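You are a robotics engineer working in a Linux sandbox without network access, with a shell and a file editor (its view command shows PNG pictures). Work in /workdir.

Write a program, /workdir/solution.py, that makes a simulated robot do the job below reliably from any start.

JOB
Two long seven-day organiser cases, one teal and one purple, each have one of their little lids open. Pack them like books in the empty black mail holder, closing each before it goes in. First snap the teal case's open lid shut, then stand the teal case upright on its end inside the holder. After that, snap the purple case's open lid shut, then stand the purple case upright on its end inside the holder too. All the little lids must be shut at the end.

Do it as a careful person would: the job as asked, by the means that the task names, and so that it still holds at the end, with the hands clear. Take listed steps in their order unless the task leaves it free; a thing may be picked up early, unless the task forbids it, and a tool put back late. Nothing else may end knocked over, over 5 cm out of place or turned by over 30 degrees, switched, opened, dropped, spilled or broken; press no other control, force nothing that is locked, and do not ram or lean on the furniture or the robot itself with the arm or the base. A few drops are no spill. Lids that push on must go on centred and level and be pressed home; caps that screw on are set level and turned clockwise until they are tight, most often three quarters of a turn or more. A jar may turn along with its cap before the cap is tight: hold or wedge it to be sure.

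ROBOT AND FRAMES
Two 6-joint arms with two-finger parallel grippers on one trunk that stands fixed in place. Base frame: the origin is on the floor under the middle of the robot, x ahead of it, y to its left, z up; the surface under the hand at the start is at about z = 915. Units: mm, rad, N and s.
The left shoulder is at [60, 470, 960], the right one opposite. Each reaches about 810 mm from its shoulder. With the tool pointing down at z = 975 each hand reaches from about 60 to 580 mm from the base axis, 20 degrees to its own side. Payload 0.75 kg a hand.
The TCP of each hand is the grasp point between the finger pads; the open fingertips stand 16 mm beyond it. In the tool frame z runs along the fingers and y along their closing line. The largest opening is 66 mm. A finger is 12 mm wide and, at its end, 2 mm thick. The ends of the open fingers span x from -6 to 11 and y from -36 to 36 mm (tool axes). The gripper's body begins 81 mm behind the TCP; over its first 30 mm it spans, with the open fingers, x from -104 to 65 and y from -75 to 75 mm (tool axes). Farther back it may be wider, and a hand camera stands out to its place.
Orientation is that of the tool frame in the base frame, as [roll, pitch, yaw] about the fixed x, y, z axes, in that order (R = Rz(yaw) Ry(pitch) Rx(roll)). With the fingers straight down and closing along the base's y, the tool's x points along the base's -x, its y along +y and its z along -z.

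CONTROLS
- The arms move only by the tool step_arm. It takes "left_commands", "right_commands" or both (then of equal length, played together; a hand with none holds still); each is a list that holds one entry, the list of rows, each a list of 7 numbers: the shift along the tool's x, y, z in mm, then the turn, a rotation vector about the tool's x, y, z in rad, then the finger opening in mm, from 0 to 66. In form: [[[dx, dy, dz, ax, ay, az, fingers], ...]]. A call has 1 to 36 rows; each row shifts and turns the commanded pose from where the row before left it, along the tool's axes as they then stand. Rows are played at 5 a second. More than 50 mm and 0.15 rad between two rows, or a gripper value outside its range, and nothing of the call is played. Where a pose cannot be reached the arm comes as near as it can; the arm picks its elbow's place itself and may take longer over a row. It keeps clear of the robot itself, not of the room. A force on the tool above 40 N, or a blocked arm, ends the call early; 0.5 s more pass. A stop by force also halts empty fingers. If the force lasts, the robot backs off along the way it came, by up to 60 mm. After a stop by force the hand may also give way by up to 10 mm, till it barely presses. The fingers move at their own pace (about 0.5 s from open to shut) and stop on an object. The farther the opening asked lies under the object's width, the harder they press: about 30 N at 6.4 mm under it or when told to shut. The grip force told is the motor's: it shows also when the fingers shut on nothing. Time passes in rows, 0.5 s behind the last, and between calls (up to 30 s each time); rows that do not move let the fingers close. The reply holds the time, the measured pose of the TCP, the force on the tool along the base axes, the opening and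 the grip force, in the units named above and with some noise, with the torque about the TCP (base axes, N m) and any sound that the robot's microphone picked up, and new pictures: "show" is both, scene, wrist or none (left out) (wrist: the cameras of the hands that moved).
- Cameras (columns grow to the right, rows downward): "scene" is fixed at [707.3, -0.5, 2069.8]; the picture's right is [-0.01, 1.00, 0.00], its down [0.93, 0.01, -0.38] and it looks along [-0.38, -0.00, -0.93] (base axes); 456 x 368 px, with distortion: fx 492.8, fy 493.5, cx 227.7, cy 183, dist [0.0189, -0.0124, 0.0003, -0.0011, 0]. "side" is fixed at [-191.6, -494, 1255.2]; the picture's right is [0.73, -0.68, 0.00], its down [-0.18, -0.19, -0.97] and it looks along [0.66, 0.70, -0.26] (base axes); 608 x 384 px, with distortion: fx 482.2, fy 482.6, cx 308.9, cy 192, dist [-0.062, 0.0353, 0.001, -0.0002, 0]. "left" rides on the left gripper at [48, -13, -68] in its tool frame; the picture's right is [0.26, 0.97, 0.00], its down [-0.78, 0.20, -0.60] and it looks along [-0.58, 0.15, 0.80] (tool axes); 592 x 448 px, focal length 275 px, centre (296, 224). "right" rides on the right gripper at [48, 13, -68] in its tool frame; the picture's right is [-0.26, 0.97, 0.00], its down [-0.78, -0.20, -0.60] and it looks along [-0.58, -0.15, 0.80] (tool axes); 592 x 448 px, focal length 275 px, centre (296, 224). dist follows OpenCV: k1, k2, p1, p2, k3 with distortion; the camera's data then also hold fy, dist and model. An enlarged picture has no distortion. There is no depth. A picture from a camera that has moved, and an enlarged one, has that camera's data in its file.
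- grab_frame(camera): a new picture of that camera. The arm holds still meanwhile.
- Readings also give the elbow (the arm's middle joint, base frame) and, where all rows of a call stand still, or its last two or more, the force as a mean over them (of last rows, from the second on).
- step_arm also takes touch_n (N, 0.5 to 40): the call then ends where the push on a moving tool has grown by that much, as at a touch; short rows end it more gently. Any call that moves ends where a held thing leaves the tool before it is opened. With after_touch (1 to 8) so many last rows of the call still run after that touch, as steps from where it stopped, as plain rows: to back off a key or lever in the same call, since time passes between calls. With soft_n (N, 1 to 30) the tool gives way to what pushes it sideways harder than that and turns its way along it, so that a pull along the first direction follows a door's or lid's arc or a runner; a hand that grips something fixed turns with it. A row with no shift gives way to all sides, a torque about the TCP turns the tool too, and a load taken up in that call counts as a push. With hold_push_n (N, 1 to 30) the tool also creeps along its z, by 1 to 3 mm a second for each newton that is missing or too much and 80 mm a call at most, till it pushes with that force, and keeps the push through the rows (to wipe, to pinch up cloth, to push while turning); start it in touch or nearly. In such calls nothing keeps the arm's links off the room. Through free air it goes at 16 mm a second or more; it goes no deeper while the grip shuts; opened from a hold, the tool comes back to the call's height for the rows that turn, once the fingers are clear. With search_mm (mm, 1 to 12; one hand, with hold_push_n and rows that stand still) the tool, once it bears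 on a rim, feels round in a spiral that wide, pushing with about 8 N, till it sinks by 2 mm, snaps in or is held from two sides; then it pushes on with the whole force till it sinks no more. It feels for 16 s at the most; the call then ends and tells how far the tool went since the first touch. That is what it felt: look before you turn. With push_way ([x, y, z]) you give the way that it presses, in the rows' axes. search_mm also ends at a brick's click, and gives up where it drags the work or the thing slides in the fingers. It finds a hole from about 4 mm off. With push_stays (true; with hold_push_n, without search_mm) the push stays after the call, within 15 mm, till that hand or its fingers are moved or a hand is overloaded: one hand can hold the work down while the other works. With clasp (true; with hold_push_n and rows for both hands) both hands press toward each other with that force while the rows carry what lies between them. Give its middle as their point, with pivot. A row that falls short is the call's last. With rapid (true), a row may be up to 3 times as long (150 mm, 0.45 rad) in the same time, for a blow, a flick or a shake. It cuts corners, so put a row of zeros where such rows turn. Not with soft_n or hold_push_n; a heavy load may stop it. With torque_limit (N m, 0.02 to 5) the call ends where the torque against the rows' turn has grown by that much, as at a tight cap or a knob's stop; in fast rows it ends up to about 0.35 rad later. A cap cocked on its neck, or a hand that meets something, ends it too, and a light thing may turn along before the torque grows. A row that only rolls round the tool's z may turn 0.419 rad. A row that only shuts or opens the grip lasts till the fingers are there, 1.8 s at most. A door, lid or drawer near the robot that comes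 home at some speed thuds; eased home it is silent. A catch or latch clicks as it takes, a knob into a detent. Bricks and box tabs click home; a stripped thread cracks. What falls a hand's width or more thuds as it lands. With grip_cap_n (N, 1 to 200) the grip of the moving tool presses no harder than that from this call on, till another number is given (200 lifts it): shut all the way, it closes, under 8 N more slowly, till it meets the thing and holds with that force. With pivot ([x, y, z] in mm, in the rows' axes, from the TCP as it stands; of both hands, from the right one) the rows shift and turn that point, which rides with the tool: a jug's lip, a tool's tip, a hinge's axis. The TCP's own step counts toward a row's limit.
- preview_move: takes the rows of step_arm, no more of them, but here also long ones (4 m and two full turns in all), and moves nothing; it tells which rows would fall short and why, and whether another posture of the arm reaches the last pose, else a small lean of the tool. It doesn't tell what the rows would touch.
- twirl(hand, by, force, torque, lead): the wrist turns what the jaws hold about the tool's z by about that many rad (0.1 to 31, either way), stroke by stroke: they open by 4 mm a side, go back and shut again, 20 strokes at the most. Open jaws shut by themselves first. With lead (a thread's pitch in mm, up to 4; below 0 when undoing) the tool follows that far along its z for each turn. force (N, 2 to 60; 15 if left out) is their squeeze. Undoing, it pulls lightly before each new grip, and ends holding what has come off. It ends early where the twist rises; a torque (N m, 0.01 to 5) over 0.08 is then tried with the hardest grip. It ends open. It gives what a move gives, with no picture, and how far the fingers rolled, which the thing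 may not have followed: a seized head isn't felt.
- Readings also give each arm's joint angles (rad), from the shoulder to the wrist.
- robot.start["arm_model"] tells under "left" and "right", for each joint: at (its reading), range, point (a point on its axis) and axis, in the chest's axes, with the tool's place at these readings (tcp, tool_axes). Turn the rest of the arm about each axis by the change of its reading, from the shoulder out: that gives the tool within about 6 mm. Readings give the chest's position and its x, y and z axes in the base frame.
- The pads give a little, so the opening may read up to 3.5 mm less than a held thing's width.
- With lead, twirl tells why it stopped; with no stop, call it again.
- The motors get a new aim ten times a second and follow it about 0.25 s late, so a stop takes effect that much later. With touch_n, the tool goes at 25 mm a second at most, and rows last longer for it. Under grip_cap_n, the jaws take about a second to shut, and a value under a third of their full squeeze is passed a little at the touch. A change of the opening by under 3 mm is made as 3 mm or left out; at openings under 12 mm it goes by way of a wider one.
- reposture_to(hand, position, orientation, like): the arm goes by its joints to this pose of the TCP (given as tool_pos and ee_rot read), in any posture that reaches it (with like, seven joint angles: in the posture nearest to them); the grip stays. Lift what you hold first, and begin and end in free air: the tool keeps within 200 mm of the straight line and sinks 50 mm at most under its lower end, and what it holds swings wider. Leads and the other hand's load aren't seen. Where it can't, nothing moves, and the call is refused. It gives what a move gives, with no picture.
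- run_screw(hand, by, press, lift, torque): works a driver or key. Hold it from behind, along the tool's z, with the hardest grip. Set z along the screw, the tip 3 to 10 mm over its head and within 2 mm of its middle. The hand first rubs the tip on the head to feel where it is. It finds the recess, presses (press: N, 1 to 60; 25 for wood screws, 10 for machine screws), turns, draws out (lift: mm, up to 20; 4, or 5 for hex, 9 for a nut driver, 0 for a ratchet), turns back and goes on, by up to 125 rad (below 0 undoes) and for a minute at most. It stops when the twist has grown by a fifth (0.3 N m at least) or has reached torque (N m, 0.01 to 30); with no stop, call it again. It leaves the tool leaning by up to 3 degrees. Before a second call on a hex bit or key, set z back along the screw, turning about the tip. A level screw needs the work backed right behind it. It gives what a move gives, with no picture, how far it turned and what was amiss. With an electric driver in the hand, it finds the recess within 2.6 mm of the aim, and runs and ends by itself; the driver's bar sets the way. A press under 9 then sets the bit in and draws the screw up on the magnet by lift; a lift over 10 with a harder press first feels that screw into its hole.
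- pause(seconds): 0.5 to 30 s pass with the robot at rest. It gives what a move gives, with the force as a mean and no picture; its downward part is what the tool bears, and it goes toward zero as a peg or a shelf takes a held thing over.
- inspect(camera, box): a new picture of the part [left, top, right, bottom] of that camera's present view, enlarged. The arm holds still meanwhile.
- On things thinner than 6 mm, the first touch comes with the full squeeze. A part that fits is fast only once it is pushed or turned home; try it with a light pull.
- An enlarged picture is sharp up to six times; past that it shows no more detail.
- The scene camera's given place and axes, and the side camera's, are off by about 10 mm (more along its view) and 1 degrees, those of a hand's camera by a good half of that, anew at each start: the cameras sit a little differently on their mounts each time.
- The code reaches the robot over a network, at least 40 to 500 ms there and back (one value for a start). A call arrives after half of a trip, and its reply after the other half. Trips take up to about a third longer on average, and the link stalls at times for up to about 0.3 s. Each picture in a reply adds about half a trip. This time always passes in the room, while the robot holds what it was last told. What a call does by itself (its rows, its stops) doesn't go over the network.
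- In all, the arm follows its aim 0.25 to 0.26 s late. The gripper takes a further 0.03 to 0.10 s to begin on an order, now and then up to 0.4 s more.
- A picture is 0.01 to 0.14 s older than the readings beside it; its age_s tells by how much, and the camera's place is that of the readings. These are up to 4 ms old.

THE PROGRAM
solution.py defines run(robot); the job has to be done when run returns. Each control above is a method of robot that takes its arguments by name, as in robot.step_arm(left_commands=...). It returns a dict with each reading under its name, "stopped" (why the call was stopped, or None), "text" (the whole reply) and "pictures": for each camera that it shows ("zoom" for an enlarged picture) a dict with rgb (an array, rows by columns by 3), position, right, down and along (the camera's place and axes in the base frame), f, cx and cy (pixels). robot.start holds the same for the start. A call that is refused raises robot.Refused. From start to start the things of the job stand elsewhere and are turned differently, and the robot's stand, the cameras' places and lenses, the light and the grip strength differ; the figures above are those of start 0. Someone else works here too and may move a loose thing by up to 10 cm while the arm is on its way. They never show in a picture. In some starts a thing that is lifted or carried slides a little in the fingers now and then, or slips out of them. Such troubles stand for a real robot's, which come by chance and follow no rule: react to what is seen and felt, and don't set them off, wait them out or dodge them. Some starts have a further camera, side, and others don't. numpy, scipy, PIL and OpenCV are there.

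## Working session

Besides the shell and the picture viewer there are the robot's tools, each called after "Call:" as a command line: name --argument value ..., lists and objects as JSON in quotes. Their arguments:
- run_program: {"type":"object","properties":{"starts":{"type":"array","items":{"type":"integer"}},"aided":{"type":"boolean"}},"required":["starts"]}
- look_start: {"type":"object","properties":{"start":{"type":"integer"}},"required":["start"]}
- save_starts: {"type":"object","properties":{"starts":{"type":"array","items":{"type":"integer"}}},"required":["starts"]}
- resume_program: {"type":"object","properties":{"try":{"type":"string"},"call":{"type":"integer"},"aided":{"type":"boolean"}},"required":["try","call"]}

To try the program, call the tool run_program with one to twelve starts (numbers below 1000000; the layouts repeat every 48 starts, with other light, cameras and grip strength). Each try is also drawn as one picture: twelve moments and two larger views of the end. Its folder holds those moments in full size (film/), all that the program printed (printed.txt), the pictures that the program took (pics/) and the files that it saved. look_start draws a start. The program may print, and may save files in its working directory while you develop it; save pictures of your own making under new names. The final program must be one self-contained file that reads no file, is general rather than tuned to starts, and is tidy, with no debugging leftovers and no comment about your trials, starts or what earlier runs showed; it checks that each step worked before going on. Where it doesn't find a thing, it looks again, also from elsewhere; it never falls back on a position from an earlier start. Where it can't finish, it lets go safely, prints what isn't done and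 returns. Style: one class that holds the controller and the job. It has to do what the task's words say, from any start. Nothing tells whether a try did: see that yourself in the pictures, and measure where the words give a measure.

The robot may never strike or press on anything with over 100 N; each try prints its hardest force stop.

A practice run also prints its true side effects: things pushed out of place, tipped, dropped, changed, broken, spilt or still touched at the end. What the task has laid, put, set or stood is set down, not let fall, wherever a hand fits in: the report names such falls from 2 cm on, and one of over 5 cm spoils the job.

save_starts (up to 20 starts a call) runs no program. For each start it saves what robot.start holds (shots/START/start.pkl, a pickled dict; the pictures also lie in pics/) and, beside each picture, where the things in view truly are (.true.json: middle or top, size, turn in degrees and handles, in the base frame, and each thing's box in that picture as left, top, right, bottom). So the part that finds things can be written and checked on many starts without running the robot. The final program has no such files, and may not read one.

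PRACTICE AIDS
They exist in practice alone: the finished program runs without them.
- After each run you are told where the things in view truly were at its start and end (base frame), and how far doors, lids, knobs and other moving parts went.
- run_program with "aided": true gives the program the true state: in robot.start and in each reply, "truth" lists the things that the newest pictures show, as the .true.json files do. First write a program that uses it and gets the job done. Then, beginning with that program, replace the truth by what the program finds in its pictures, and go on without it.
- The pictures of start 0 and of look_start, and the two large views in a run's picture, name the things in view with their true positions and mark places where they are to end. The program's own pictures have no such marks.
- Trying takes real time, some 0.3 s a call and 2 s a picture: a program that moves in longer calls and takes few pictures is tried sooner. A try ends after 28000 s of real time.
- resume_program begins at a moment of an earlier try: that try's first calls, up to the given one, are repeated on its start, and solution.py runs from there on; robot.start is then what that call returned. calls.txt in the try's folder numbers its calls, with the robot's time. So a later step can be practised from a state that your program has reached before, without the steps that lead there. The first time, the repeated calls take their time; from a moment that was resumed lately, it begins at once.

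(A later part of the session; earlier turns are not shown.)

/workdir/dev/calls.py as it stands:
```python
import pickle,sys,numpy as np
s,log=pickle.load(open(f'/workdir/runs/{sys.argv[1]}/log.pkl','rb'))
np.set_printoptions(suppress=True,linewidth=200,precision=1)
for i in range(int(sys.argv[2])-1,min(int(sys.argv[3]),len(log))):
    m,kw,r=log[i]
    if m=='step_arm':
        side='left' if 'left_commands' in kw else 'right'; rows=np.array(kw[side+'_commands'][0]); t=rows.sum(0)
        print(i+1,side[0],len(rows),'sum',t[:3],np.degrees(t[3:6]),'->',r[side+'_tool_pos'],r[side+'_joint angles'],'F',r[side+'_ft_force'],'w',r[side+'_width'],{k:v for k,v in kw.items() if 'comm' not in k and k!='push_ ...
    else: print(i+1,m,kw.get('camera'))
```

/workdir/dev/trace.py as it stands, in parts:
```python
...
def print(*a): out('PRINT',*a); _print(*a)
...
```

```bash
cd /workdir; for s in 446 452; do echo "=== $s"; sed -n '/INJECT/,$p' runs/022_start$s/trace.txt | grep -v -E "^      |lens|move #|plan_standing.*(none|risk [0-9]{3})" | sed -E 's/ skew\([^)]*\)//' | cut -c1-215 | head -75; done
```

```text
=== 446
INJECT lean2 213
let_go  #215 t=380
   press 2 #216 (1 1 0|1.0 -0.7 -0.0) [-0.2, 0.6, 6.7]
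   press 2 #217 (0 -1 -1|-0.5 0.0 -0.0) [3.0, 2.1, 7.7]
PRINT setback: the purple case has not come down
back_off  #217 t=385
stand  #219 t=399
   look #231 h:106/130,115/140,22/29 t:2/13,6/107,0/23 p:96/125,225/254,219/270 slip(-0 1 -0|-1.4 -0.5 0.2) w48.9 eh(2 6 0|0.0 0.0 0.5) et(46 -6 37|5.6 -57.1 -8.4) ep(1 5 0|-0.3 -0.0 0.8)
   look #236 h:105/129,109/132,21/31 t:2/13,6/87,0/24 p:96/122,216/255,213/268 slip(0 1 -0|-1.5 -0.5 0.2) w48.9 eh(3 6 0|0.0 0.0 0.7) et(46 -6 37|5.7 -57.1 -8.3) ep(2 5 1|-0.1 -0.0 0.0)
   look #247 h:2/139,37/116,9/37 t:1/13,3/36,0/0 p:66/79,188/213,171/217 slip(0 1 0|-1.8 -0.9 -0.0) w48.9 eh(-27 12 0|0.0 0.0 0.7) et(13 4 37|7.2 -56.8 -3.6) ep(2 6 1|-0.1 -0.4 0.4)
     ! 252 [] stopped in row 4 (right hand): the force on the tool passed its limit at 40 N (the readings are from after the stop); the commanded pose is now the measured one
PRINT setback: the right arm has met something
back_off  #252 t=442
stand  #254 t=451
   look #259 h:51/90,121/144,29/58 t:0/20,15/139,0/27 p:118/131,236/261,203/261 slip(7 1 0|-7.0 -2.4 0.5) w47.2 eh(4 5 1|-0.0 0.2 0.9) et(31 -12 32|2.5 -53.3 -7.0) ep(1 6 1|0.0 -0.3 0.5)
   look #267 h:43/92,111/139,1/8 t:0/20,14/141,0/0 p:62/68,247/265,209/260 slip(8 1 -0|-7.6 -2.4 0.6) w47.2 eh(4 5 1|-0.0 0.2 0.9) et(31 -12 32|2.5 -53.3 -7.0) ep(2 6 1|0.2 -0.4 -0.3)
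   look #279 h:41/96,117/138,14/26 t:0/17,11/93,0/12 p:18/26,255/270,213/262 slip(8 1 -0|-7.7 -2.3 0.5) w47.2 eh(4 5 1|-0.0 0.2 0.8) et(31 -12 32|2.5 -53.3 -7.1) ep(1 5 1|0.1 -0.1 -0.1)
PRINT setback: the right hand is held up
back_off  #288 t=494
put_back  #289 t=500
   look #296 h:23/89,81/160,1/14 t:0/19,6/64,0/21 p:89/98,261/286,201/263 slip(8 1 -0|-8.9 -2.0 0.0) w46.7 eh(-11 6 1|-0.0 0.2 0.7) et(28 -7 36|3.8 -55.7 -9.6) ep(1 6 1|0.1 -0.2 0.4)
let_go  #309 t=528
   press 2 #310 (0 -0 -8|0.0 0.0 -0.1) [0.9, 2.8, 6.2]
   press 2 #311 (0 0 -9|0.0 -0.1 0.0) [3.1, 1.5, 6.1]
   press 2 #312 (0 0 -3|0.1 -0.1 0.0) [3.2, 1.9, 7.4]
   press 2 #313 (-0 -0 -1|-0.1 0.0 0.0) [-0.2, 0.7, 6.4]
survey  #316 t=543
  found teal #320 True (449 27 915|-0.1 0.1 3.3) {}  23/40,0/0  eh(3 6 1|-0.0 0.2 0.4) ep(7 7 5|8.3 -4.1 -1.0) et(8 -7 -88|-20.6 -109.1 104.0)
  found purple #320 True (362 -215 915|0.0 0.0 170.2) {}  241/283,160/227  eh(3 6 1|-0.0 0.2 0.4) et(8 -7 -88|-20.6 -109.1 104.0) ep(4 5 -0|-0.6 0.1 0.2)
  found teal #320 True (449 27 915|-0.1 0.1 3.5) {}  23/40,0/0  eh(3 6 1|-0.0 0.2 0.4) ep(4 5 -0|-0.6 0.1 0.2) et(8 -8 -88|-20.5 -109.1 104.2)
  found purple #320 True (362 -215 915|0.0 0.0 170.2) {}  241/283,160/227  eh(3 6 1|-0.0 0.2 0.4) et(8 -8 -88|-20.5 -109.1 104.2) ep(4 5 -0|-0.6 0.1 0.2)
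take teal #320 t=549
  plan_standing 3s right risk 46.1 pick 44.9 face 0 from (68,0,2) grasp [-99.9  -4.   27.1] z[ 0.7  0.  -0.7] x[-0.7  0.  -0.7] slot [-31.   8.] facing 90 tilt 30
   look #329 h:42/113,108/137,55/80 t:17/46,0/0,0/0 p:254/281,203/272,11/14 eh(-5 6 1|-0.0 0.2 -0.5) et(7 -7 -87|-17.7 -110.2 103.9) ep(4 5 -0|-0.6 0.1 0.3)
PRINT setback: the teal case is not seen where it should be
back_off  #329 t=590
survey  #331 t=613
  found teal #335 True (446 39 1003|19.1 105.7 -105.9) {}  61/74,45/60  eh(-4 5 1|-0.0 0.2 -0.5) ep(5 5 -0|-0.6 0.1 0.2) et(4 4 2|-4.0 1.4 -0.7)
  found purple #335 True (362 -216 915|0.0 0.0 170.2) {}  244/283,160/227  eh(-4 5 1|-0.0 0.2 -0.5) et(4 4 1|-4.0 1.4 -0.7) ep(5 5 -0|-0.6 0.1 0.2)
  found teal #335 True (446 40 1003|19.3 106.5 -105.0) {}  59/73,43/57  eh(-4 5 1|-0.0 0.2 -0.5) ep(5 5 -0|-0.6 0.1 0.1) et(3 5 1|-3.2 1.3 -0.6)
  found purple #335 True (363 -216 915|0.0 0.1 170.1) {}  245/283,160/227  eh(-4 5 1|-0.0 0.2 -0.5) et(3 5 1|-3.2 1.4 -0.6) ep(5 5 -0|-0.7 0.1 0.1)
take teal #335 t=618
  plan_standing 3s right risk 7.5 pick 6.8 face 0 from (65,13,-170) grasp [-104.9   -4.    24.9] z[-0.3  0.  -1. ] x[ 1.   0.  -0.3] slot [-31.   8.] facing 90 tilt 0
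  plan_standing 3s left risk 25.5 pick 21.5 face 2 from (65,13,-170) grasp [-99.   0.   1.] z[0. 0. 1.] x[-1. -0.  0.] slot [-81.7 -11.8] facing -160 tilt 15
   look #348 h:37/92,134/190,42/60 t:62/67,59/83,69/78 p:243/274,200/276,0/0 eh(-3 5 1|-0.1 0.2 -0.4) et(3 5 1|-1.8 0.6 -0.5) ep(4 5 -1|-0.7 0.1 0.2)
   look #351 h:31/52 t:76/93 p:0/0 eh(-3 5 1|-0.1 0.2 -0.4) et(3 5 1|-1.5 0.5 -0.5) ep(4 5 -1|-0.7 0.1 0.2)
   look #360 h:24/53,144/176,0/0 t:119/134,142/209,83/100 p:239/263,243/324,0/0 slip(2 1 -1|0.3 -2.5 0.7) w49.4 eh(1 3 1|-0.1 0.2 0.8) et(3 6 0|-1.2 -0.3 -0.8) ep(4 4 -1|-0.7 0.1 -0.1)
stand  #360 t=688
   look #378 h:36/85,137/161,0/0 t:18/20,146/205,83/100 p:124/146,255/341,0/0 slip(2 1 -1|0.2 -2.4 0.7) w49.4 eh(1 3 1|-0.1 0.2 1.0) et(2 5 1|-0.1 -0.3 -1.5) ep(4 4 -1|-0.7 0.1 0.0)
   look #383 h:43/85,148/164,0/0 t:19/22,135/201,81/98 p:122/144,254/341,0/0 slip(2 1 -1|0.1 -2.3 0.6) w49.4 eh(2 3 1|-0.1 0.2 0.9) et(2 5 1|-0.0 -0.2 -1.9) ep(4 4 -1|-0.7 0.1 0.1)
   look #388 h:47/89,120/144,0/0 t:6/11,104/140,83/99 p:133/156,248/325,0/0 slip(2 1 -1|0.2 -2.4 0.7) w49.4 eh(2 4 1|-0.0 0.2 1.1) et(2 5 1|-0.1 -0.2 -1.2) ep(4 5 -1|-0.7 0.1 0.1)
   look #396 h:48/93,126/144,20/20 t:8/12,75/99,77/98 p:147/165,202/278,0/0 slip(2 1 -1|0.3 -2.1 0.7) w49.4 eh(3 4 1|-0.0 0.2 1.0) et(0 5 1|-0.7 0.5 -0.4) ep(4 5 -1|-0.7 0.1 0.1)
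   look #401 h:46/91,126/151,20/20 t:8/11,84/110,82/101 p:144/166,202/277,0/0 slip(2 1 -1|0.3 -2.3 0.6) w49.4 eh(3 5 1|-0.0 0.2 0.9) et(1 5 1|-0.4 0.7 -0.8) ep(4 5 -1|-0.8 0.1 0.1)
let_go  #401 t=734
   press 2 #402 (-4 -3 -4|0.9 -1.4 -0.2) [8.1, 6.1, 3.3]
   press 2 #403 (-0 1 -11|-0.1 0.8 0.2) [0.2, -0.1, 6.1]
   press 2 #404 (2 -0 -1|0.4 0.5 -0.1) [-6.4, -3.8, 6.3]
   look #411 h:59/105,156/181,49/50 t:7/12,113/163,79/94 p:113/123,200/278,0/0 eh(3 5 1|-0.0 0.2 0.9) et(1 4 1|-0.7 1.0 -0.0) ep(4 4 -1|-0.8 0.1 0.1)
survey  #411 t=752
  found teal #419 True (397 32 1039|69.1 70.1 -70.1) {} PACKED 23/26,19/26  eh(3 5 1|-0.0 0.2 0.9) ep(4 4 -1|-0.8 0.1 0.1) et(0 4 1|0.3 0.9 0.3)
  found purple #419 True (362 -216 915|0.0 0.2 170.2) {}  248/285,164/230  eh(3 5 1|-0.0 0.2 0.9) et(0 4 1|0.3 0.9 0.3) ep(4 4 -1|-0.8 0.1 0.2)
take purple #419 t=767
  plan_standing 1s right risk 1.0 pick 0.2 face 0 from (-26,-240,168) grasp [31. -4. 24.] z[ 0.  0. -1.] x[1. 0. 0.] slot [54.  8.] facing 90 tilt -0
   look #425 h:61/110,157/181,0/0 t:10/13,134/169,0/0 p:135/153,184/250,209/231 eh(4 5 1|0.0 0.2 0.8) et(1 5 1|-0.1 0.4 -0.4) ep(4 5 -1|-0.8 0.1 0.2)
   look #428 h:0/0 t:0/0 p:224/261 eh(4 5 1|0.0 0.2 0.8) et(1 5 1|-0.1 0.4 -0.4) ep(4 5 -1|-0.8 0.1 0.2)
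   look #436 h:71/114,169/202,0/0 t:12/13,106/142,0/0 p:116/136,99/144,221/271 slip(0 1 0|-0.1 -0.3 -0.1) w49.4 eh(4 5 1|0.0 0.2 0.7) et(2 5 1|-0.0 0.1 -0.3) ep(4 4 -1|-0.4 -0.2 -0.0)
stand  #436 t=797
   look #456 h:46/101,136/168,3/9 t:6/13,130/154,14/17 p:29/31,184/233,223/275 slip(0 1 0|0.2 -0.3 -0.0) w49.4 eh(4 5 1|0.0 0.2 0.7) et(1 5 1|-0.1 0.2 -0.5) ep(2 5 1|-0.1 0.1 0.3)
   look #464 h:49/96,144/167,5/11 t:7/13,117/158,16/18 p:26/32,179/240,222/275 slip(0 1 0|0.4 -0.3 -0.0) w49.4 eh(4 5 1|0.0 0.2 0.7) et(1 5 1|-0.1 0.2 -0.6) ep(1 5 1|-0.1 -0.0 0.7)
   look #471 h:48/101,132/165,20/30 t:6/12,136/169,13/16 p:16/17,144/169,166/210 slip(0 1 0|0.1 -0.4 -0.1) w49.4 eh(4 5 1|0.0 0.2 0.6) et(2 5 1|-0.0 0.2 -0.8) ep(2 5 2|-0.2 -0.0 0.4)
   look #476 h:44/105,144/189,22/38 t:5/12,119/142,15/15 p:15/16,62/85,120/149 slip(0 1 0|0.2 -0.5 -0.2) w49.4 eh(3 5 1|0.0 0.2 0.6) et(1 5 1|0.0 0.1 -0.7) ep(1 6 1|-0.0 -0.0 1.8)
   look #484 h:44/96,149/194,33/39 t:5/12,112/142,17/17 p:15/17,58/83,108/142 slip(0 1 0|0.0 -0.5 -0.2) w49.4 eh(3 5 1|0.1 0.2 0.6) et(2 5 1|0.0 0.1 -0.7) ep(3 5 1|0.1 -0.7 1.4)
let_go  #484 t=854
   press 2 #485 (2 -0 -15|0.4 -0.4 -0.3) [5.9, 4.8, 6.3]
   press 2 #486 (0 -0 -0|0.2 0.0 -0.1) [9.4, 5.4, 7.4]
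=== 452
INJECT droppurple 202
PRINT setback: the purple case has slipped out of the fingers
back_off  #206 t=362
survey  #208 t=365
  found teal #213 True (806 352 915|-0.1 0.0 42.9) {0: 70}  0/0,172/247  eh(2 0 0|0.4 -0.1 -0.6) et(356 322 -123|-76.9 48.5 -23.3)
  found purple #213 True (322 54 1016|39.7 -101.0 102.0) {}  82/112,148/155  eh(2 0 0|0.4 -0.1 -0.6) et(356 322 -123|-76.9 48.5 -23.3) ep(3 -0 -1|-1.3 -0.0 -0.2)
  found teal #213 True (806 352 915|-0.1 0.0 42.9) {0: 70}  0/0,172/247  eh(2 0 0|0.4 -0.1 -0.6) ep(3 -0 -1|-1.3 -0.0 -0.2) et(356 322 -123|-76.9 48.5 -23.3)
  found purple #213 True (322 54 1016|39.7 -101.0 102.1) {}  82/112,148/155  eh(2 0 0|0.4 -0.1 -0.6) et(356 322 -123|-76.9 48.5 -23.3) ep(3 -0 -1|-1.3 0.0 -0.2)
take purple #213 t=373
   look #219 h:97/164,90/127,48/55 t:0/0,175/274,0/0 p:81/112,36/37,47/54 eh(2 -0 0|0.4 -0.1 -0.3) et(356 322 -123|-76.9 48.5 -23.2) ep(2 -0 -1|-1.2 0.0 -0.2)
   look #221 h:54/61 t:0/0 p:47/52 eh(2 -0 0|0.4 -0.1 -0.2) et(356 322 -123|-76.9 48.5 -23.2) ep(2 -0 -0|-0.9 -0.1 -0.3)
   look #228 h:93/141,58/64,0/0 t:0/0,0/0,0/0 p:90/137,160/170,62/76 slip(-0 -0 -1|0.2 0.5 1.5) w27.4 eh(2 0 0|0.4 -0.1 -0.4) et(356 322 -123|-76.7 48.7 -22.7) ep(3 0 -0|-0.6 -0.2 -0.4)
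lay_down  #228 t=430
   look #239 h:141/195,128/138,47/85 t:0/0,0/0,0/0 p:238/248,0/0,20/50 slip(-1 0 1|0.5 0.4 1.7) w27.4 eh(3 0 0|0.4 -0.1 -0.5) et(356 322 -123|-76.7 48.7 -22.7) ep(-0 -0 0|0.0 -1.1 -0.5)
   look #244 h:144/197,104/105,30/35 t:0/0,0/0,0/0 p:285/295,0/0,42/85 slip(0 -1 1|0.2 -2.9 1.7) w27.4 eh(3 0 0|0.4 -0.1 -0.5) et(356 322 -123|-76.7 48.7 -22.7) ep(0 -1 2|0.4 -1.0 -0.3)
   look #249 h:143/199,87/91,41/56 t:0/0,0/0,0/0 p:266/284,49/51,90/93 slip(-1 -2 2|0.7 -3.3 2.5) w27.4 eh(3 -0 0|0.4 -0.1 -0.6) et(356 322 -123|-76.7 48.7 -22.7) ep(0 -1 -1|1.9 -1.5 -0.2)
   look #257 h:141/199,71/77,29/29 t:0/0,0/0,0/0 p:254/290,129/129,86/92 slip(-1 -2 2|0.6 -3.3 2.7) w27.4 eh(2 -0 0|0.4 -0.1 -0.6) et(356 323 -123|-76.7 48.7 -22.7) ep(2 -1 -0|1.7 -0.6 -0.4)
   look #262 h:142/199,78/81,29/31 t:0/0,0/0,0/0 p:248/290,96/104,89/93 slip(-1 -2 2|0.7 -3.7 2.7) w27.4 eh(2 -0 0|0.4 -0.1 -0.6) et(356 322 -123|-76.7 48.7 -22.7) ep(2 -1 -0|1.8 -0.5 -0.4)
let_go  #262 t=481
   press 2 #263 (-0 -1 -8|-0.3 -0.1 0.3) [0.6, 4.3, 5.4]
   press 2 #264 (0 2 -6|0.5 -0.3 -0.3) [-1.5, 6.2, 7.4]
   press 2 #265 (0 0 -0|-0.3 -0.1 0.3) [-2.0, 4.3, 7.6]
   look #271 h:148/199,89/89,31/31 t:0/0,0/0,0/0 p:305/342,105/124,90/91 eh(2 0 0|0.4 -0.1 -0.5) et(356 322 -123|-76.7 48.7 -22.7) ep(2 -2 -1|-0.1 0.1 -0.5)
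shut_lid teal #271 t=497
  stroke 0s left risk 1.4 z[ 0.3 -0.7 -0.7] x[ 0.8  0.5 -0.2] at [-112.7   -2.9   50.7] 
   look #287 h:150/199,136/176,0/0 t:0/0,175/273,0/130 p:309/345,152/180,9/17 eh(2 0 0|0.5 -0.1 -0.5) et(357 322 -123|-76.8 48.6 -22.6) ep(2 -2 -1|-0.1 0.2 -0.4)
   look #291 h:0/0 t:0/123 p:0/0 eh(2 0 0|0.5 -0.1 -0.5) et(357 322 -123|-76.8 48.6 -22.6) ep(2 -2 -1|-0.1 0.2 -0.4)
PRINT setback: the teal case is not seen where it should be
back_off  #291 t=541
survey  #294 t=549
  found teal #302 True (454 30 1039|54.4 -78.8 54.2) {0: 4}  12/20,112/113  eh(2 0 0|0.5 -0.1 -0.5) ep(2 -2 -1|0.0 0.1 -0.4) et(4 -0 1|0.6 -1.0 -2.2)
  found purple #302 True (336 -134 935|13.3 98.8 134.8) {}  312/345,159/179  eh(2 0 0|0.5 -0.1 -0.5) et(4 -0 1|0.6 -1.0 -2.2) ep(2 -2 -1|0.0 0.1 -0.3)
  found teal #302 True (454 30 1039|54.5 -78.4 54.5) {0: 4}  13/20,112/113  eh(2 0 0|0.5 -0.1 -0.5) ep(2 -2 -1|0.0 0.1 -0.3) et(4 -0 1|0.4 -0.8 -1.9)
  found purple #302 True (336 -134 935|13.3 98.8 134.8) {}  312/345,160/179  eh(2 0 0|0.5 -0.0 -0.5) et(4 -0 1|0.4 -0.8 -1.9) ep(2 -2 -1|0.0 0.1 -0.3)
take teal #302 t=562
  plan_standing 5s left risk 19.3 pick 15.6 face 2 from (77,11,-179) grasp [37.  0.  1.] z[0. 0. 1.] x[-1. -0.  0.] slot [-75.2 -10.4] facing -160 tilt -0
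   look #315 h:95/162,147/174,78/83 t:9/17,117/121,0/0 p:202/226,156/180,0/0 eh(2 0 0|0.5 -0.0 -0.6) et(4 -1 0|0.2 -0.5 -1.5) ep(2 -2 -1|-0.0 0.0 -0.3)
   look #317 h:58/59 t:0/0 p:0/0 eh(2 1 0|0.5 -0.0 0.4) et(5 0 0|0.2 -0.4 -2.0) ep(2 -2 -1|-0.0 0.0 -0.3)
PRINT setback: the teal case is not seen where it should be
back_off  #317 t=622
survey  #319 t=628
  found teal #329 True (454 28 1038|54.9 -77.8 54.7) {0: 4}  14/19,117/118  eh(2 1 0|0.5 -0.0 0.4) ep(2 -2 -1|0.0 0.1 -0.3) et(4 -0 0|0.4 -0.2 -0.9)
  found purple #329 True (336 -134 935|13.3 98.8 134.8) {}  308/345,168/179  eh(2 1 0|0.5 -0.0 0.4) et(4 -0 0|0.4 -0.2 -0.9) ep(2 -2 -1|0.0 0.1 -0.3)
  found teal #329 True (453 28 1038|54.9 -77.7 54.8) {0: 4}  15/21,117/118  eh(2 1 0|0.5 -0.0 0.4) ep(2 -2 -1|0.0 0.1 -0.3) et(4 -0 0|0.3 -0.1 -0.8)
  found purple #329 True (336 -134 935|13.3 98.8 134.8) {}  308/345,169/179  eh(2 1 0|0.5 -0.0 0.4) et(4 -0 0|0.3 -0.1 -0.8) ep(2 -2 -1|0.0 0.1 -0.3)
take teal #329 t=646
  plan_standing 4s left risk 25.4 pick 21.4 face 2 from (76,10,122) grasp [71.  0.  1.] z[0. 0. 1.] x[-1. -0.  0.] slot [-75.2 -10.4] facing -160 tilt -15
   look #341 h:99/165,148/176,64/64 t:7/12,117/119,0/0 p:202/226,153/180,0/0 eh(2 0 0|0.5 -0.0 0.1) et(4 -0 0|0.2 -0.0 -0.5) ep(2 -2 -1|-0.0 0.0 -0.3)
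   look #345 h:36/40 t:0/0 p:0/0 eh(3 2 0|0.5 -0.0 0.9) et(3 4 0|0.2 -0.1 0.0) ep(2 -2 -1|-0.0 0.0 -0.3)
PRINT setback: the teal case is not seen where it should be
back_off  #345 t=694
survey  #347 t=701
  found teal #357 True (454 24 1038|54.7 -78.1 54.3) {0: 4}  11/19,114/114  eh(2 3 0|0.5 -0.0 0.9) ep(2 -1 -1|0.0 0.1 -0.3) et(3 0 0|0.5 -0.3 0.2)
  found purple #357 True (336 -134 935|13.3 98.8 134.8) {}  309/345,158/179  eh(2 3 0|0.5 -0.0 0.9) et(3 0 0|0.5 -0.3 0.2) ep(2 -2 -1|0.0 0.1 -0.3)
  found teal #357 True (454 23 1038|54.0 -78.1 53.9) {0: 4}  13/19,115/115  eh(2 3 0|0.5 -0.0 0.9) ep(2 -2 -1|0.0 0.1 -0.3) et(3 -0 0|0.2 -0.2 -0.4)
  found purple #357 True (336 -134 935|13.3 98.8 134.8) {}  309/345,159/179  eh(2 3 0|0.5 -0.0 0.9) et(3 -0 0|0.2 -0.2 -0.4) ep(2 -2 -1|0.0 0.1 -0.3)
take teal #357 t=718
  plan_standing 4s left risk 38.3 pick 34.6 face 2 from (76,7,126) grasp [31.  0.  1.] z[0. 0. 1.] x[1. 0. 0.] slot [-75.2 -10.4] facing -160 tilt -0
   look #368 h:155/188,140/180,48/77 t:7/12,118/120,55/58 p:203/226,157/180,17/20 eh(2 0 0|0.5 -0.0 -0.2) et(2 -1 0|-0.0 0.3 0.9) ep(2 -1 -1|-0.0 0.0 -0.3)
   look #370 h:41/55 t:62/66 p:0/0 eh(2 0 0|0.5 -0.0 -0.3) et(2 -1 0|-0.0 0.4 1.1) ep(2 -1 -1|-0.0 0.0 -0.3)
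PRINT setback: the fingers have not got the teal case as planned
back_off  #374 t=761
survey  #376 t=765
  found teal #386 True (414 -25 1038|66.3 -69.2 66.6) {0: 4}  12/17,131/134  eh(4 1 0|0.4 0.1 0.5) ep(-3 20 -1|0.0 -0.1 -13.6) et(-1 -3 0|-1.2 0.9 2.0)
  found purple #386 False (336 -134 935|13.3 98.8 134.8) {}    eh(4 1 0|0.4 0.1 0.5) et(-1 -3 0|-1.2 0.9 2.0)
  found teal #386 True (414 -25 1038|66.4 -69.3 66.7) {0: 4}  12/17,131/134  eh(4 1 0|0.4 0.1 0.5) et(-0 -3 0|-1.1 0.9 2.0)
  found purple #386 False (336 -134 935|13.3 98.8 134.8) {}    eh(4 1 0|0.4 0.1 0.5) et(-0 -3 0|-1.1 0.9 2.0)
seek purple #386 t=782
   look #392 h:100/162,97/152,81/118 t:12/17,119/125,82/84 eh(4 0 0|0.4 0.1 0.4) et(0 -2 0|-0.8 0.8 2.1)
  found purple #395 True (341 -156 937|1.6 106.0 143.7) {}  224/334,167/182,94/105  eh(4 0 0|0.4 0.1 0.4) et(0 -2 0|-0.9 0.8 2.0) ep(2 -1 1|-0.3 -0.1 -0.1)
take teal #397 t=852
PRINT setback: there is no safe grasp on the teal case
survey  #397 t=852
  found teal #399 True (414 -24 1038|66.4 -69.7 66.8) {0: 4}  13/18,109/113  eh(4 0 0|0.4 0.1 0.4) ep(2 -1 1|-0.3 -0.1 -0.1) et(0 -2 0|-0.9 0.6 2.0)
  found purple #399 True (341 -156 937|1.6 106.0 143.7) {}  259/342,167/180  eh(4 0 0|0.4 0.1 0.4) et(0 -2 0|-0.9 0.6 2.0) ep(2 -2 1|-0.3 -0.1 -0.1)
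```

```bash
cd /workdir; for s in 457; do echo "=== $s"; sed -n '/INJECT/,$p' runs/022_start$s/trace.txt | grep -v -E "^      |lens|move #|plan_standing.*(none|risk [0-9]{3})|found purple|back_off" | sed -E 's/ skew\([^)]*\)//; s/ e[hp]\([^)]*\)//g' | cut -c1-190 | head -50; done; for s in 468 479 473; do echo "=== $s"; sed -n '/INJECT/,$p' runs/022_start$s/trace.txt | grep -E "INJECT|PRINT|found teal|^(turn_up|shut_lid|take|drag)|!" | sed -E 's/ e[hp]\([^)]*\)//g' | cut -c1-150 | head -12; done
```

```text
=== 457
INJECT dropteal 94
PRINT setback: the teal case has slipped out of the fingers
survey  #101 t=212
  found teal #106 True (352 36 1003|70.6 28.3 -19.5) {}  126/148,65/75  et(-4 -0 2|0.4 -0.6 0.1)
  found teal #106 True (352 36 1003|70.6 28.3 -19.6) {}  126/148,56/66  et(-4 -0 2|0.4 -0.7 0.1)
take teal #106 t=220
  plan_standing 2s right risk 2.0 pick 1.3 face 0 from (-20,17,1) grasp [-99.1  -4.   24.9] z[ 0.3  0.  -1. ] x[-1.   0.  -0.3] slot [-31.   8.] facing 90 tilt 0
  plan_standing 3s right risk 11.5 pick 9.7 face 1 from (-20,17,1) grasp [-100.5   -6.1   17. ] z[ 0.9  0.5 -0. ] x[-0.5  0.9  0. ] slot [-81.5  -1. ] facing -180 tilt 30
  plan_standing 5s left risk 25.2 pick 19.2 face 2 from (-20,17,1) grasp [-104.6    0.     3.8] z[0.5 0.  0.9] x[ 0.9 -0.  -0.5] goal (160,-50,-90)
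  plan_standing 4s right risk 38.5 pick 34.2 face 3 from (-20,17,1) grasp [-66.9   5.2  15. ] z[ 0.9  0.4 -0. ] x[-0.4  0.9 -0. ] slot [-81.5  -1. ] facing -180 tilt 45
   look #112 h:69/106,108/120,135/150 t:90/113,77/89,84/91 p:207/271,234/255,0/0 et(-4 -0 1|0.4 -0.3 -0.2)
   look #114 h:132/144 t:80/87 p:0/0 et(-4 -0 1|0.5 -0.2 -0.2)
     ! 118 [] stopped in row 11 (right hand): the held thing left the tool; the commanded pose is now the measured one
PRINT setback: the teal case has slipped out of the fingers
survey  #120 t=280
  found teal #124 True (358 35 915|-0.2 0.3 176.5) {}  20/23,0/0  et(4 -7 -66|-47.1 3.2 -173.0)
take teal #124 t=286
  plan_standing 3s right risk 20.0 pick 19.0 face 0 from (-11,7,-179) grasp [104.1  -4.   22.9] z[-0.7  0.  -0.7] x[-0.7  0.   0.7] slot [-39.   8.] facing 90 tilt -30
   look #132 h:95/145,121/134,26/26 t:18/22,0/16,0/40 p:263/335,73/82,0/0 et(4 -7 -66|-47.3 3.1 -173.2)
   look #137 h:14/25 t:0/44 p:0/0 et(4 -7 -66|-47.3 3.1 -173.2)
PRINT setback: the teal case is not seen where it should be
survey  #139 t=328
  found teal #145 True (358 35 916|0.0 -0.1 176.7) {}  21/24,0/0  et(4 -6 -65|-47.2 3.5 -172.7)
take teal #145 t=335
  plan_standing 6s right risk 21.4 pick 20.3 face 0 from (-11,7,-179) grasp [99.9 -4.  27.1] z[-0.7  0.  -0.7] x[ 0.7  0.  -0.7] slot [-39.   8.] facing 90 tilt -30
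   look #151 h:94/145,113/123,50/86 t:18/21,0/13,0/38 p:268/335,65/74,0/0 et(4 -7 -65|-47.4 3.4 -173.0)
   look #154 h:44/68 t:0/40 p:0/0 et(4 -7 -65|-47.4 3.4 -173.0)
PRINT setback: the teal case is not seen where it should be
survey  #156 t=376
  found teal #160 True (358 33 915|-0.0 -0.1 175.5) {}  25/28,0/0  et(4 -9 -66|47.3 -4.0 173.4)
take teal #160 t=381
  plan_standing 3s right risk 19.4 pick 18.3 face 0 from (-11,5,180) grasp [104.1  -4.   22.9] z[-0.7  0.  -0.7] x[-0.7  0.   0.7] slot [-39.   8.] facing 90 tilt -30
   look #168 h:95/145,118/142,19/27 t:21/24,0/14,0/41 p:261/335,86/95,0/0 et(4 -8 -66|47.5 -3.7 173.6)
   look #170 h:18/25 t:0/44 p:0/0 et(4 -8 -66|47.5 -3.7 173.6)
PRINT setback: the teal case is not seen where it should be
survey  #172 t=416
  found teal #178 True (358 40 915|0.0 -0.0 -4.5) {}  24/28,0/0  et(4 -1 -66|-2.5 -30.5 -0.2)
take teal #178 t=425
  plan_standing 5s right risk 19.9 pick 18.9 face 0 from (-11,13,-0) grasp [-99.9  -4.   27.1] z[ 0.7  0.  -0.7] x[-0.7  0.  -0.7] slot [-31.   8.] facing 90 tilt 15
   look #184 h:101/145,110/119,83/92 t:20/24,0/9,0/61 p:272/335,68/77,0/69 et(5 -1 -66|-2.3 -30.6 -0.0)
   look #187 h:42/69 t:0/41 p:0/0 et(5 -1 -66|-2.3 -30.6 -0.0)
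PRINT setback: the teal case is not seen where it should be
survey  #189 t=461
  found teal #193 True (358 41 915|0.0 -0.0 -4.1) {}  24/28,0/13  et(4 -1 -66|-2.4 -30.5 0.1)
take teal #193 t=466
  plan_standing 5s right risk 23.3 pick 22.2 face 0 from (-10,14,-0) grasp [-104.1   -4.    22.9] z[ 0.7  0.  -0.7] x[0.7 0.  0.7] slot [-27.7   3.1] facing 80 tilt 30
   look #201 h:95/144,121/150,9/28 t:20/24,0/0,0/43 p:259/335,135/151,0/0 et(4 -1 -66|-2.3 -30.6 -0.0)
   look #205 h:11/28 t:0/46 p:0/0 et(4 -1 -66|-2.3 -30.6 0.0)
PRINT setback: the teal case is not seen where it should be
survey  #207 t=528
=== 468
INJECT side1 15
     ! 31 ['right hand out of reach, approached as far as the arm can'] None
PRINT setback: the right arm fell short
  found teal #38 True (325 -126 915|-0.1 0.2 178.6) {3: 70}  263/299,278/304  et(1 8 0|-0.5 -0.0 0.1)
shut_lid teal #38 t=84
     ! 54 ['heard'] None
take teal #61 t=131
  found teal #135 True (276 -26 1038|75.8 -63.0 77.2) {} PACKED 61/79,64/75  et(-5 5 -0|-1.3 0.0 -0.8)
shut_lid purple #135 t=249
     ! 152 ['heard'] None
take purple #159 t=289
  found teal #234 True (275 -26 1038|75.9 -63.0 76.8) {} PACKED 57/82,74/84  et(-6 4 0|-1.3 0.3 -1.0)
=== 479
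INJECT side1 10
     ! 26 [] stopped in row 3 (right hand): the force on the tool passed its limit at 46 N (the readings are from after the stop); the commanded pose 
PRINT setback: the right arm has met something
  found teal #34 True (384 -144 915|0.2 -0.1 -179.5) {3: 70}  241/266,288/308  et(11 -2 -0|-0.7 -0.1 -0.6)
shut_lid teal #34 t=78
     ! 58 ['heard'] None
take teal #65 t=144
  found teal #152 True (314 -16 1037|70.6 67.4 -72.3) {} PACKED 40/47,124/158  et(12 0 -1|-1.0 0.4 -1.4)
shut_lid purple #152 t=291
     ! 169 ['heard'] None
take purple #176 t=341
  found teal #246 True (314 -16 1038|70.3 67.7 -71.9) {} PACKED 38/47,128/157  et(12 1 -0|-0.9 0.4 -0.9)
=== 473
INJECT side3 11
     ! 28 [] stopped in row 23 (right hand): the force on the tool passed its limit at 40 N (the readings are from after the stop); the commanded pose
PRINT setback: the right arm has met something
     ! 31 [] stopped in row 2 (right hand): the force on the tool passed its limit at 45 N (the readings are from after the stop); the commanded pose 
PRINT setback: the right arm has met something
  found teal #37 False (358 -162 915|0.2 -0.2 -170.0) {3: 70}   
  found teal #37 False (358 -162 915|0.2 -0.2 -170.0) {3: 70}   
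  found teal #47 True (365 -135 936|10.0 -101.1 -137.2) {3: 70}  200/278,239/308,173/189  et(2 -7 0|-1.0 -0.1 0.0)
turn_up teal #50 t=161
  found teal #71 True (373 -162 936|20.6 -93.5 -128.0) {3: 70}  302/324,227/269  et(2 -5 1|-0.0 0.0 0.2)
turn_up teal #71 t=204
  found teal #94 True (388 -187 915|0.0 -0.1 -151.2) {3: 70}  257/282,189/222  et(2 -5 0|-0.6 -0.4 0.0)
```

View /workdir/runs/022_start457/film.png

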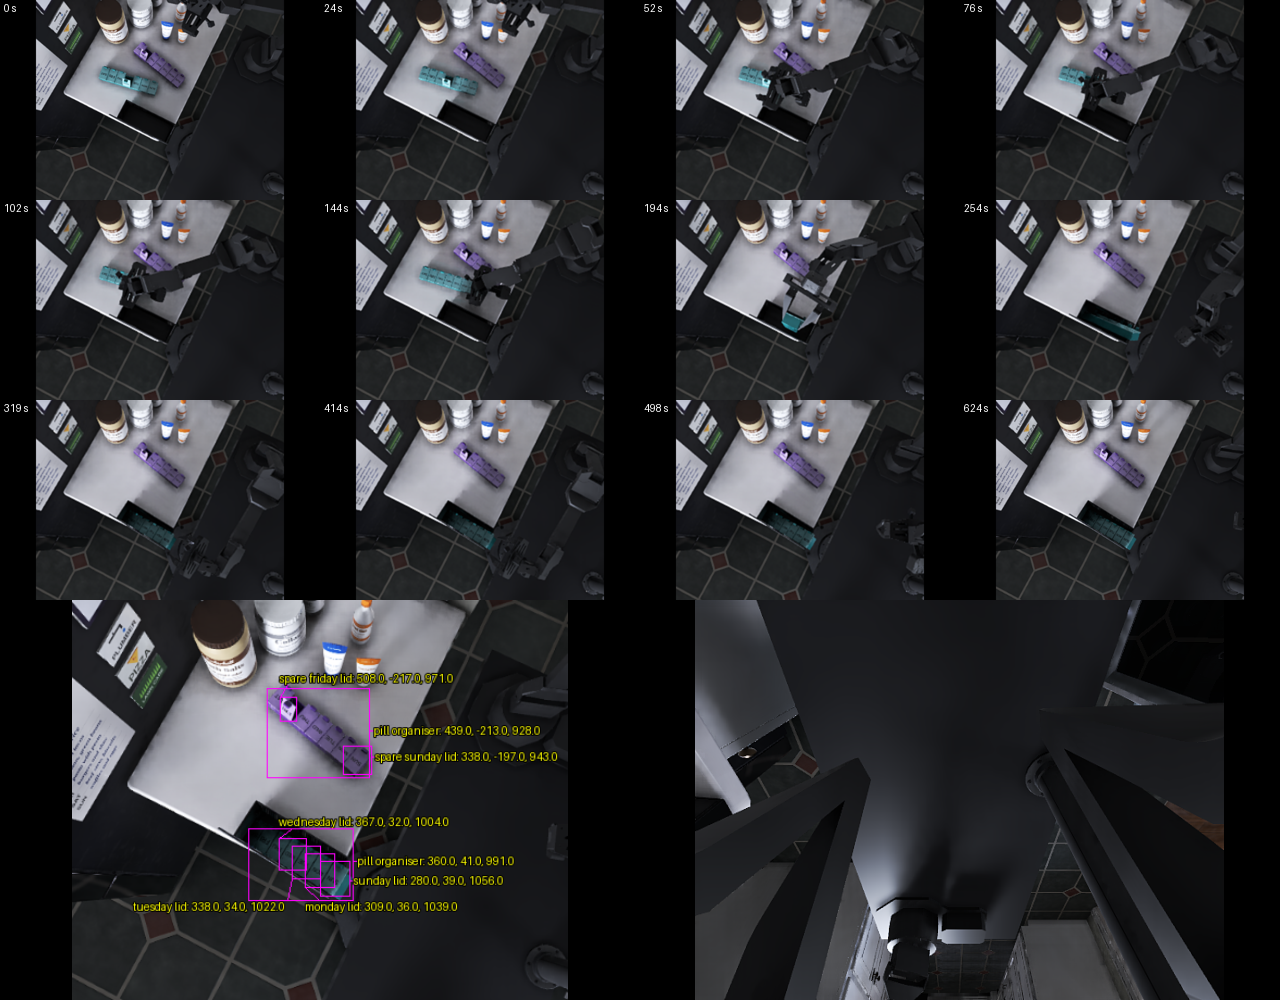

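```bash
cd /workdir; export OMP_NUM_THREADS=1 OPENBLAS_NUM_THREADS=1; timeout 200 python -W ignore dev/calls.py 022_start457 114 119 | cut -c1-230; python - <<'E'
import glob
for f in sorted(glob.glob('runs/0[12]*/trace.txt')):
    if f<'runs/012' or f>'runs/022': continue
    L=open(f).read().split('\n'); ph=''; looks=0
    for i,l in enumerate(L):
        w=l.split()
        if w and w[0] in('take','stand','lay_down','put_back','let_go'): ph=l; looks=0
        if 'look #' in l: looks+=1
        if 'slipped out' in l: print(f[5:17],ph,'looks',looks,'|',L[i-1][:70].strip(), 'INJ'*any('INJECT' in x for x in L[i-4:i]))
E
```

```text
114 grab_frame right
115 r 2 sum [ 0.1 -0.2  6. ] [0.2 0.2 0.1] -> [277.7, -21.2, 1069.2] [0.922, -0.012, 0.0, 1.979, 1.47, 0.513, 0.36] F [-8.2, -11.4, -3.7] w 65.9   
116 r 7 sum [ 1.9 -1.3 34.4] [ 0. -0.  0.] -> [278.7, 11.2, 1055.6] [0.972, 0.087, 0.0, 1.901, 1.518, 0.471, 0.326] F [-7.3, -13.1, -0.2] w 65.9   
117 r 2 sum [0. 0. 0.] [-0.  0.  0.] -> [279.1, 12.1, 1056.6] [0.972, 0.089, 0.0, 1.899, 1.532, 0.471, 0.316] F [-4.9, -10.4, 1.5] w 49.3   
118 r 20 sum [ 64.4 116.4 -55.1] [-1.3  0.9 -0.6] -> [275.5, 12.9, 1115.0] [0.981, 0.028, 0.0, 1.758, 1.124, 0.52, 0.78] F [-1.8, -1.3, -1.0] w 1.3  stopped in row 11 (right hand): the held thing left the tool; the commanded pose 
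119 r 8 sum [ 32.6  54.7 -30. ] [-1.4  0.7 -0.7] -> [274.0, 12.6, 1171.7] [0.983, 0.002, 0.0, 1.602, 0.885, 0.618, 1.063] F [0.1, 1.0, -8.7] w 65.9   
014_start56/ take teal #104 t=231 looks 2 | ! 123 [] stopped in row 10 (left hand): the held thing left the t 
016_start301 stand  #65 t=109 looks 0 | INJECT drop 68 INJ
017_start347 lay_down  #252 t=492 looks 0 | ! 253 [] stopped in row 1 (right hand): the held thing left the t 
018_start353 let_go  #154 t=444 looks 0 | back_off  #158 t=454 
019_start353 take teal #137 t=273 looks 2 | ! 152 [] stopped in row 7 (left hand): the held thing left the to 
019_start353 lay_down  #711 t=1628 looks 0 | ! 714 [] stopped in row 4 (left hand): the held thing left the to 
020_start376 lay_down  #61 t=161 looks 0 | ! 62 [] stopped in row 5 (left hand): the held thing left the too 
020_start376 stand  #362 t=730 looks 0 | ! 363 [] stopped in row 5 (right hand): the held thing left the t 
020_start376 stand  #507 t=986 looks 6 | ! 570 ['heard'] stopped in row 3 (right hand): the held thing lef 
021_start391 stand  #117 t=226 looks 1 | ! 125 [] stopped in row 1 (right hand): the held thing left the t 
021_start401 take purple #352 t=616 looks 2 | ! 372 [] stopped in row 8 (left hand): the held thing left the to 
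```

```bash
cd /workdir; cat > /tmp/bel.py <<'E'
import glob,re,sys
n=0
for f in sorted(glob.glob('runs/0[12]*/trace.txt')):
    if f<'runs/017': continue
    L=open(f).read().split('\n'); ph=''; hits=[]
    for i,l in enumerate(L):
        w=l.split()
        if w and w[0] in('take','stand','lay_down','put_back','let_go','shut_lid','drag','seek','turn_up'): ph=w[0]
        if 'look #' not in l: continue
        n+=1
        for name,c in re.findall(r' ([htp]):([\d/,]+)',l):
            C=[tuple(map(int,x.split('/'))) for x in c.split(',')]; s=[max(2*a-b,-30) for a,b in C]
            if sum(s)<-20 and max(s)<10: hits.append(f"{w[1]}{ph[:5]} {name}:{c}")
    if hits: print(f[5:17],len(hits),' | '.join(hits[:4])[:260])
print(n)
E
python /tmp/bel.py
```

```text
017_start337 2 #27drag h:1/37 | #27drag t:38/101
017_start338 1 #31drag t:84/221
017_start342 3 #32shut_ t:1/61 | #63shut_ t:2/80 | #153shut_ p:30/181
017_start346 1 #83take p:63/180
017_start347 3 #32shut_ h:0/32 | #32shut_ t:66/162 | #252stand p:0/0,2/54,14/76
018_start351 2 #27drag h:0/59 | #53shut_ p:11/45
018_start352 1 #36shut_ p:5/44
018_start353 11 #47take h:5/43 | #47take t:24/93 | #88lay_d t:44/80,8/91,69/174 | #93lay_d t:69/129,0/19,44/179
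018_start354 3 #26shut_ h:0/32 | #26shut_ p:0/29 | #31shut_ p:0/36
019_start353 3 #178take t:4/218 | #204take t:3/55 | #287take t:1/54
019_start360 1 #68shut_ t:31/98
019_start362 1 #36shut_ t:126/294
019_start368 1 #38shut_ p:16/63
020_start372 1 #25shut_ p:5/139
020_start374 1 #121let_g t:1/22,0/140,30/114
020_start376 15 #34shut_ t:103/346 | #604take t:29/75,1/46,0/39 | #626take t:29/60,16/36,4/37 | #646take t:30/62,25/48,2/37
020_start381 1 #36shut_ p:26/85
021_start386 1 #28drag t:76/273
021_start388 1 #31shut_ h:15/51
021_start391 8 #124stand t:0/266,1/184,1/241 | #309let_g p:0/69,0/25,36/100 | #329take p:39/130 | #349take p:45/138
021_start401 1 #28shut_ h:2/49
022_start446 9 #231stand t:2/13,6/107,0/23 | #236stand t:2/13,6/87,0/24 | #247stand h:2/139,37/116,9/37 | #247stand t:1/13,3/36,0/0
022_start451 2 #34shut_ p:10/51 | #222shut_ p:32/86
022_start452 1 #291shut_ t:0/123
022_start453 9 #30shut_ h:9/49 | #30shut_ p:40/101 | #231let_g t:3/55,0/57,4/42 | #231let_g p:37/67,25/106,7/106
022_start457 6 #137take t:0/44 | #154take t:0/40 | #170take t:0/44 | #187take t:0/41
2215
```

```bash
cd /workdir; cat dev/replay.py | head -50; cat dev/inh.py | head -30; grep -n "MOST_" src/geometry.py; sed -n 1,30p src/geometry.py
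```

```text
# replay.py RUN [stop_call] [draw_from]: feeds a logged run to the current sources; resyncs on pictures
import sys,os,pickle
os.environ['REPLAY']='1'
exec(''.join(open(f'/workdir/src/{f}.py').read() for f in('geometry','vision','planning','job'))+open('/workdir/dev/trace.py').read())
sys.path.insert(0,'/workdir/dev'); from mont import mont
class End(BaseException): pass
class Fake:
    class Refused(Exception): pass
    def __init__(s,run,stop):
        s.start,s.log=pickle.load(open(f'/workdir/runs/{run}/log.pkl','rb')); s.i=0; s.stop=min(stop,len(s.log)); s.last=dict(s.start); s.start=s.last; s.idle=0; s.used=set()
    def step_arm(s,**kw):
        while s.i in s.used: s.i+=1
        if s.i>=s.stop: raise End
        key=lambda kw: [(k,v[0][-1][6]) if 'comm' in k else k for k,v in kw.items()]
        j=s.i
        while j<s.stop and s.log[j][0]=='step_arm':
            if key(s.log[j][1])==key(kw): s.last=dict(s.log[j][2]); s.i=j+1; s.idle=0; return s.last
            j+=1
        s.idle+=1
        if s.idle>40: raise End
        return s.last
    def pic(s,name,camera):
        while s.i<s.stop:
            j=s.i
            while j<len(s.log) and s.log[j][0]!='step_arm':
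                if j not in s.used and s.log[j][0]==name and s.log[j][1]['camera']==camera: s.used.add(j); REC[0].n=j; return s.log[j][2]
                j+=1
            if j>=s.stop: break
            s.i=j+1; s.last.clear(); s.last.update(s.log[j][2]); P[0].update(s.last)
        raise End
    def grab_frame(s,camera): return s.pic('grab_frame',camera)
    def inspect(s,camera,box): return s.pic('inspect',camera)
def draw_sights(belief,S):
    ims=[]
    for view in {id(s.view):s.view for s in S}.values():
        im=(255*(np.clip(view.im,0,255)/255)**0.7).astype(np.uint8)[...,::-1].copy()
        for s in S:
            if s.view is not view: continue
            M=relation(belief,s)[0]; f=match(s,M,4)
            if f is None: continue
            for u,r,w in zip(project(view,apply(M,f.P)),misses(view,M,f),f.weight):
                cv2.circle(im,tuple(np.round(u).astype(int).tolist()),1,(0,255,0) if w>0 and abs(r)<1.6 else (0,0,255),-1)
        ims.append(im)
    return ims
Packer.move=lambda s,arm,T,*a,**k: [s.play(arm,T[None],40) for _ in range(2)]
REC=[None]; P=[None]; PICS={}
def replay(run,stop=10**6,draw_from=10**6,quiet=False):
    global DRAW,out
    r=Rec(Fake(run,stop)); REC[0]=r; p=P[0]=Packer(r)
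    def d(self,res):
# inh.py RUN call,call.. [draw]: the later surveys of a logged run, starting from the belief of its first survey
import sys
A=sys.argv[1:]; sys.argv=['x']
exec(open('/workdir/dev/surv.py').read())
run=A[0]; start,log=pickle.load(open(f'/workdir/runs/{run}/log.pkl','rb'))
def later(n):
    p=one(run); p.touched=set(COLOURS); p.lids={k:{} for k in p.lids}
    p.update([r for m,kw,r in log[:n] if m=='step_arm'][-1]); LINES.clear()
    shots=[]
    for m,kw,r in log[n-len(p.cameras):n]:
        assert m=='inspect'; view=make_view(r['pictures']['zoom']); shots.append((view,[kw['camera'],inv(p.cameras[kw['camera']].T)@view.T]))
    p.found=['holder']; p.wide_shots=lambda *a,**k: shots; t=time.time()
    try: p.survey()
    except End: pass
    txt=f'{n} {time.time()-t:.0f}s'
    for c in COLOURS:
        if c not in p.found: txt+=f' | {c} missing'; continue
        K=p.from_holder(c); S=p.sights(shots,c)
        txt+=f' | {c[0]} {apply(K,(0,0,13))} x{10*K[:3,0]} z{10*K[:3,2]} {p.lids[c] or ""} '+','.join('%d/%d'%tuple(agreement(x,relation(p.belief,x)[0])) for x in S)
    return txt,draw_sights(p.belief,[s for c in COLOURS if c in p.found for s in p.sights(shots,c)])
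if __name__=='__main__':
    ims=[]
    for txt,im in Pool(2).imap(later,list(map(int,A[1].split(','))),1): _print(txt,flush=True); ims+=im
    if ims: mont(ims[:6],3,'/tmp/a.png',1.0)
19:MOST_STEPS = 70
20:MOST_SETBACKS, MOST_REPEATS = 12, 6     # since the last lid was shut or case packed; repeats are alike and in a row
21:MOST_MISHAPS = 7     # with a case in the fingers, before it is put back: a slide counts one, a setback three
"""Shut the open lid of the teal and of the purple pill case and stand both in the mail holder.

Lengths are in mm, angles in rad, poses are 4x4 matrices in the robot's base frame.
A case's frame has x along it (Sunday to Saturday), y towards the hinges and z up from its underside.
The holder's frame has x along it, y towards its back plate and z up from the counter.
"""
from itertools import product
from types import SimpleNamespace as Record

import cv2
import numpy as np
from scipy.sparse.csgraph import dijkstra
from scipy.spatial.transform import Rotation

DEG = np.pi / 180
COUNTER_Z = 915.0
AHEAD = (350, 0)     # the middle of the area that is searched
COLOURS = ("teal", "purple")
MOST_STEPS = 70
MOST_SETBACKS, MOST_REPEATS = 12, 6     # since the last lid was shut or case packed; repeats are alike and in a row
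MOST_MISHAPS = 7     # with a case in the fingers, before it is put back: a slide counts one, a setback three


# ---------------------------------------------------------------- poses and boxes

def turn(axis, angle):
    """Rotation matrices about the x, y or z axis (0, 1, 2)."""
    angle = np.asarray(angle, float)
    i, j = (axis + 1) % 3, (axis + 2) % 3
    R = np.zeros(angle.shape + (3, 3))
```

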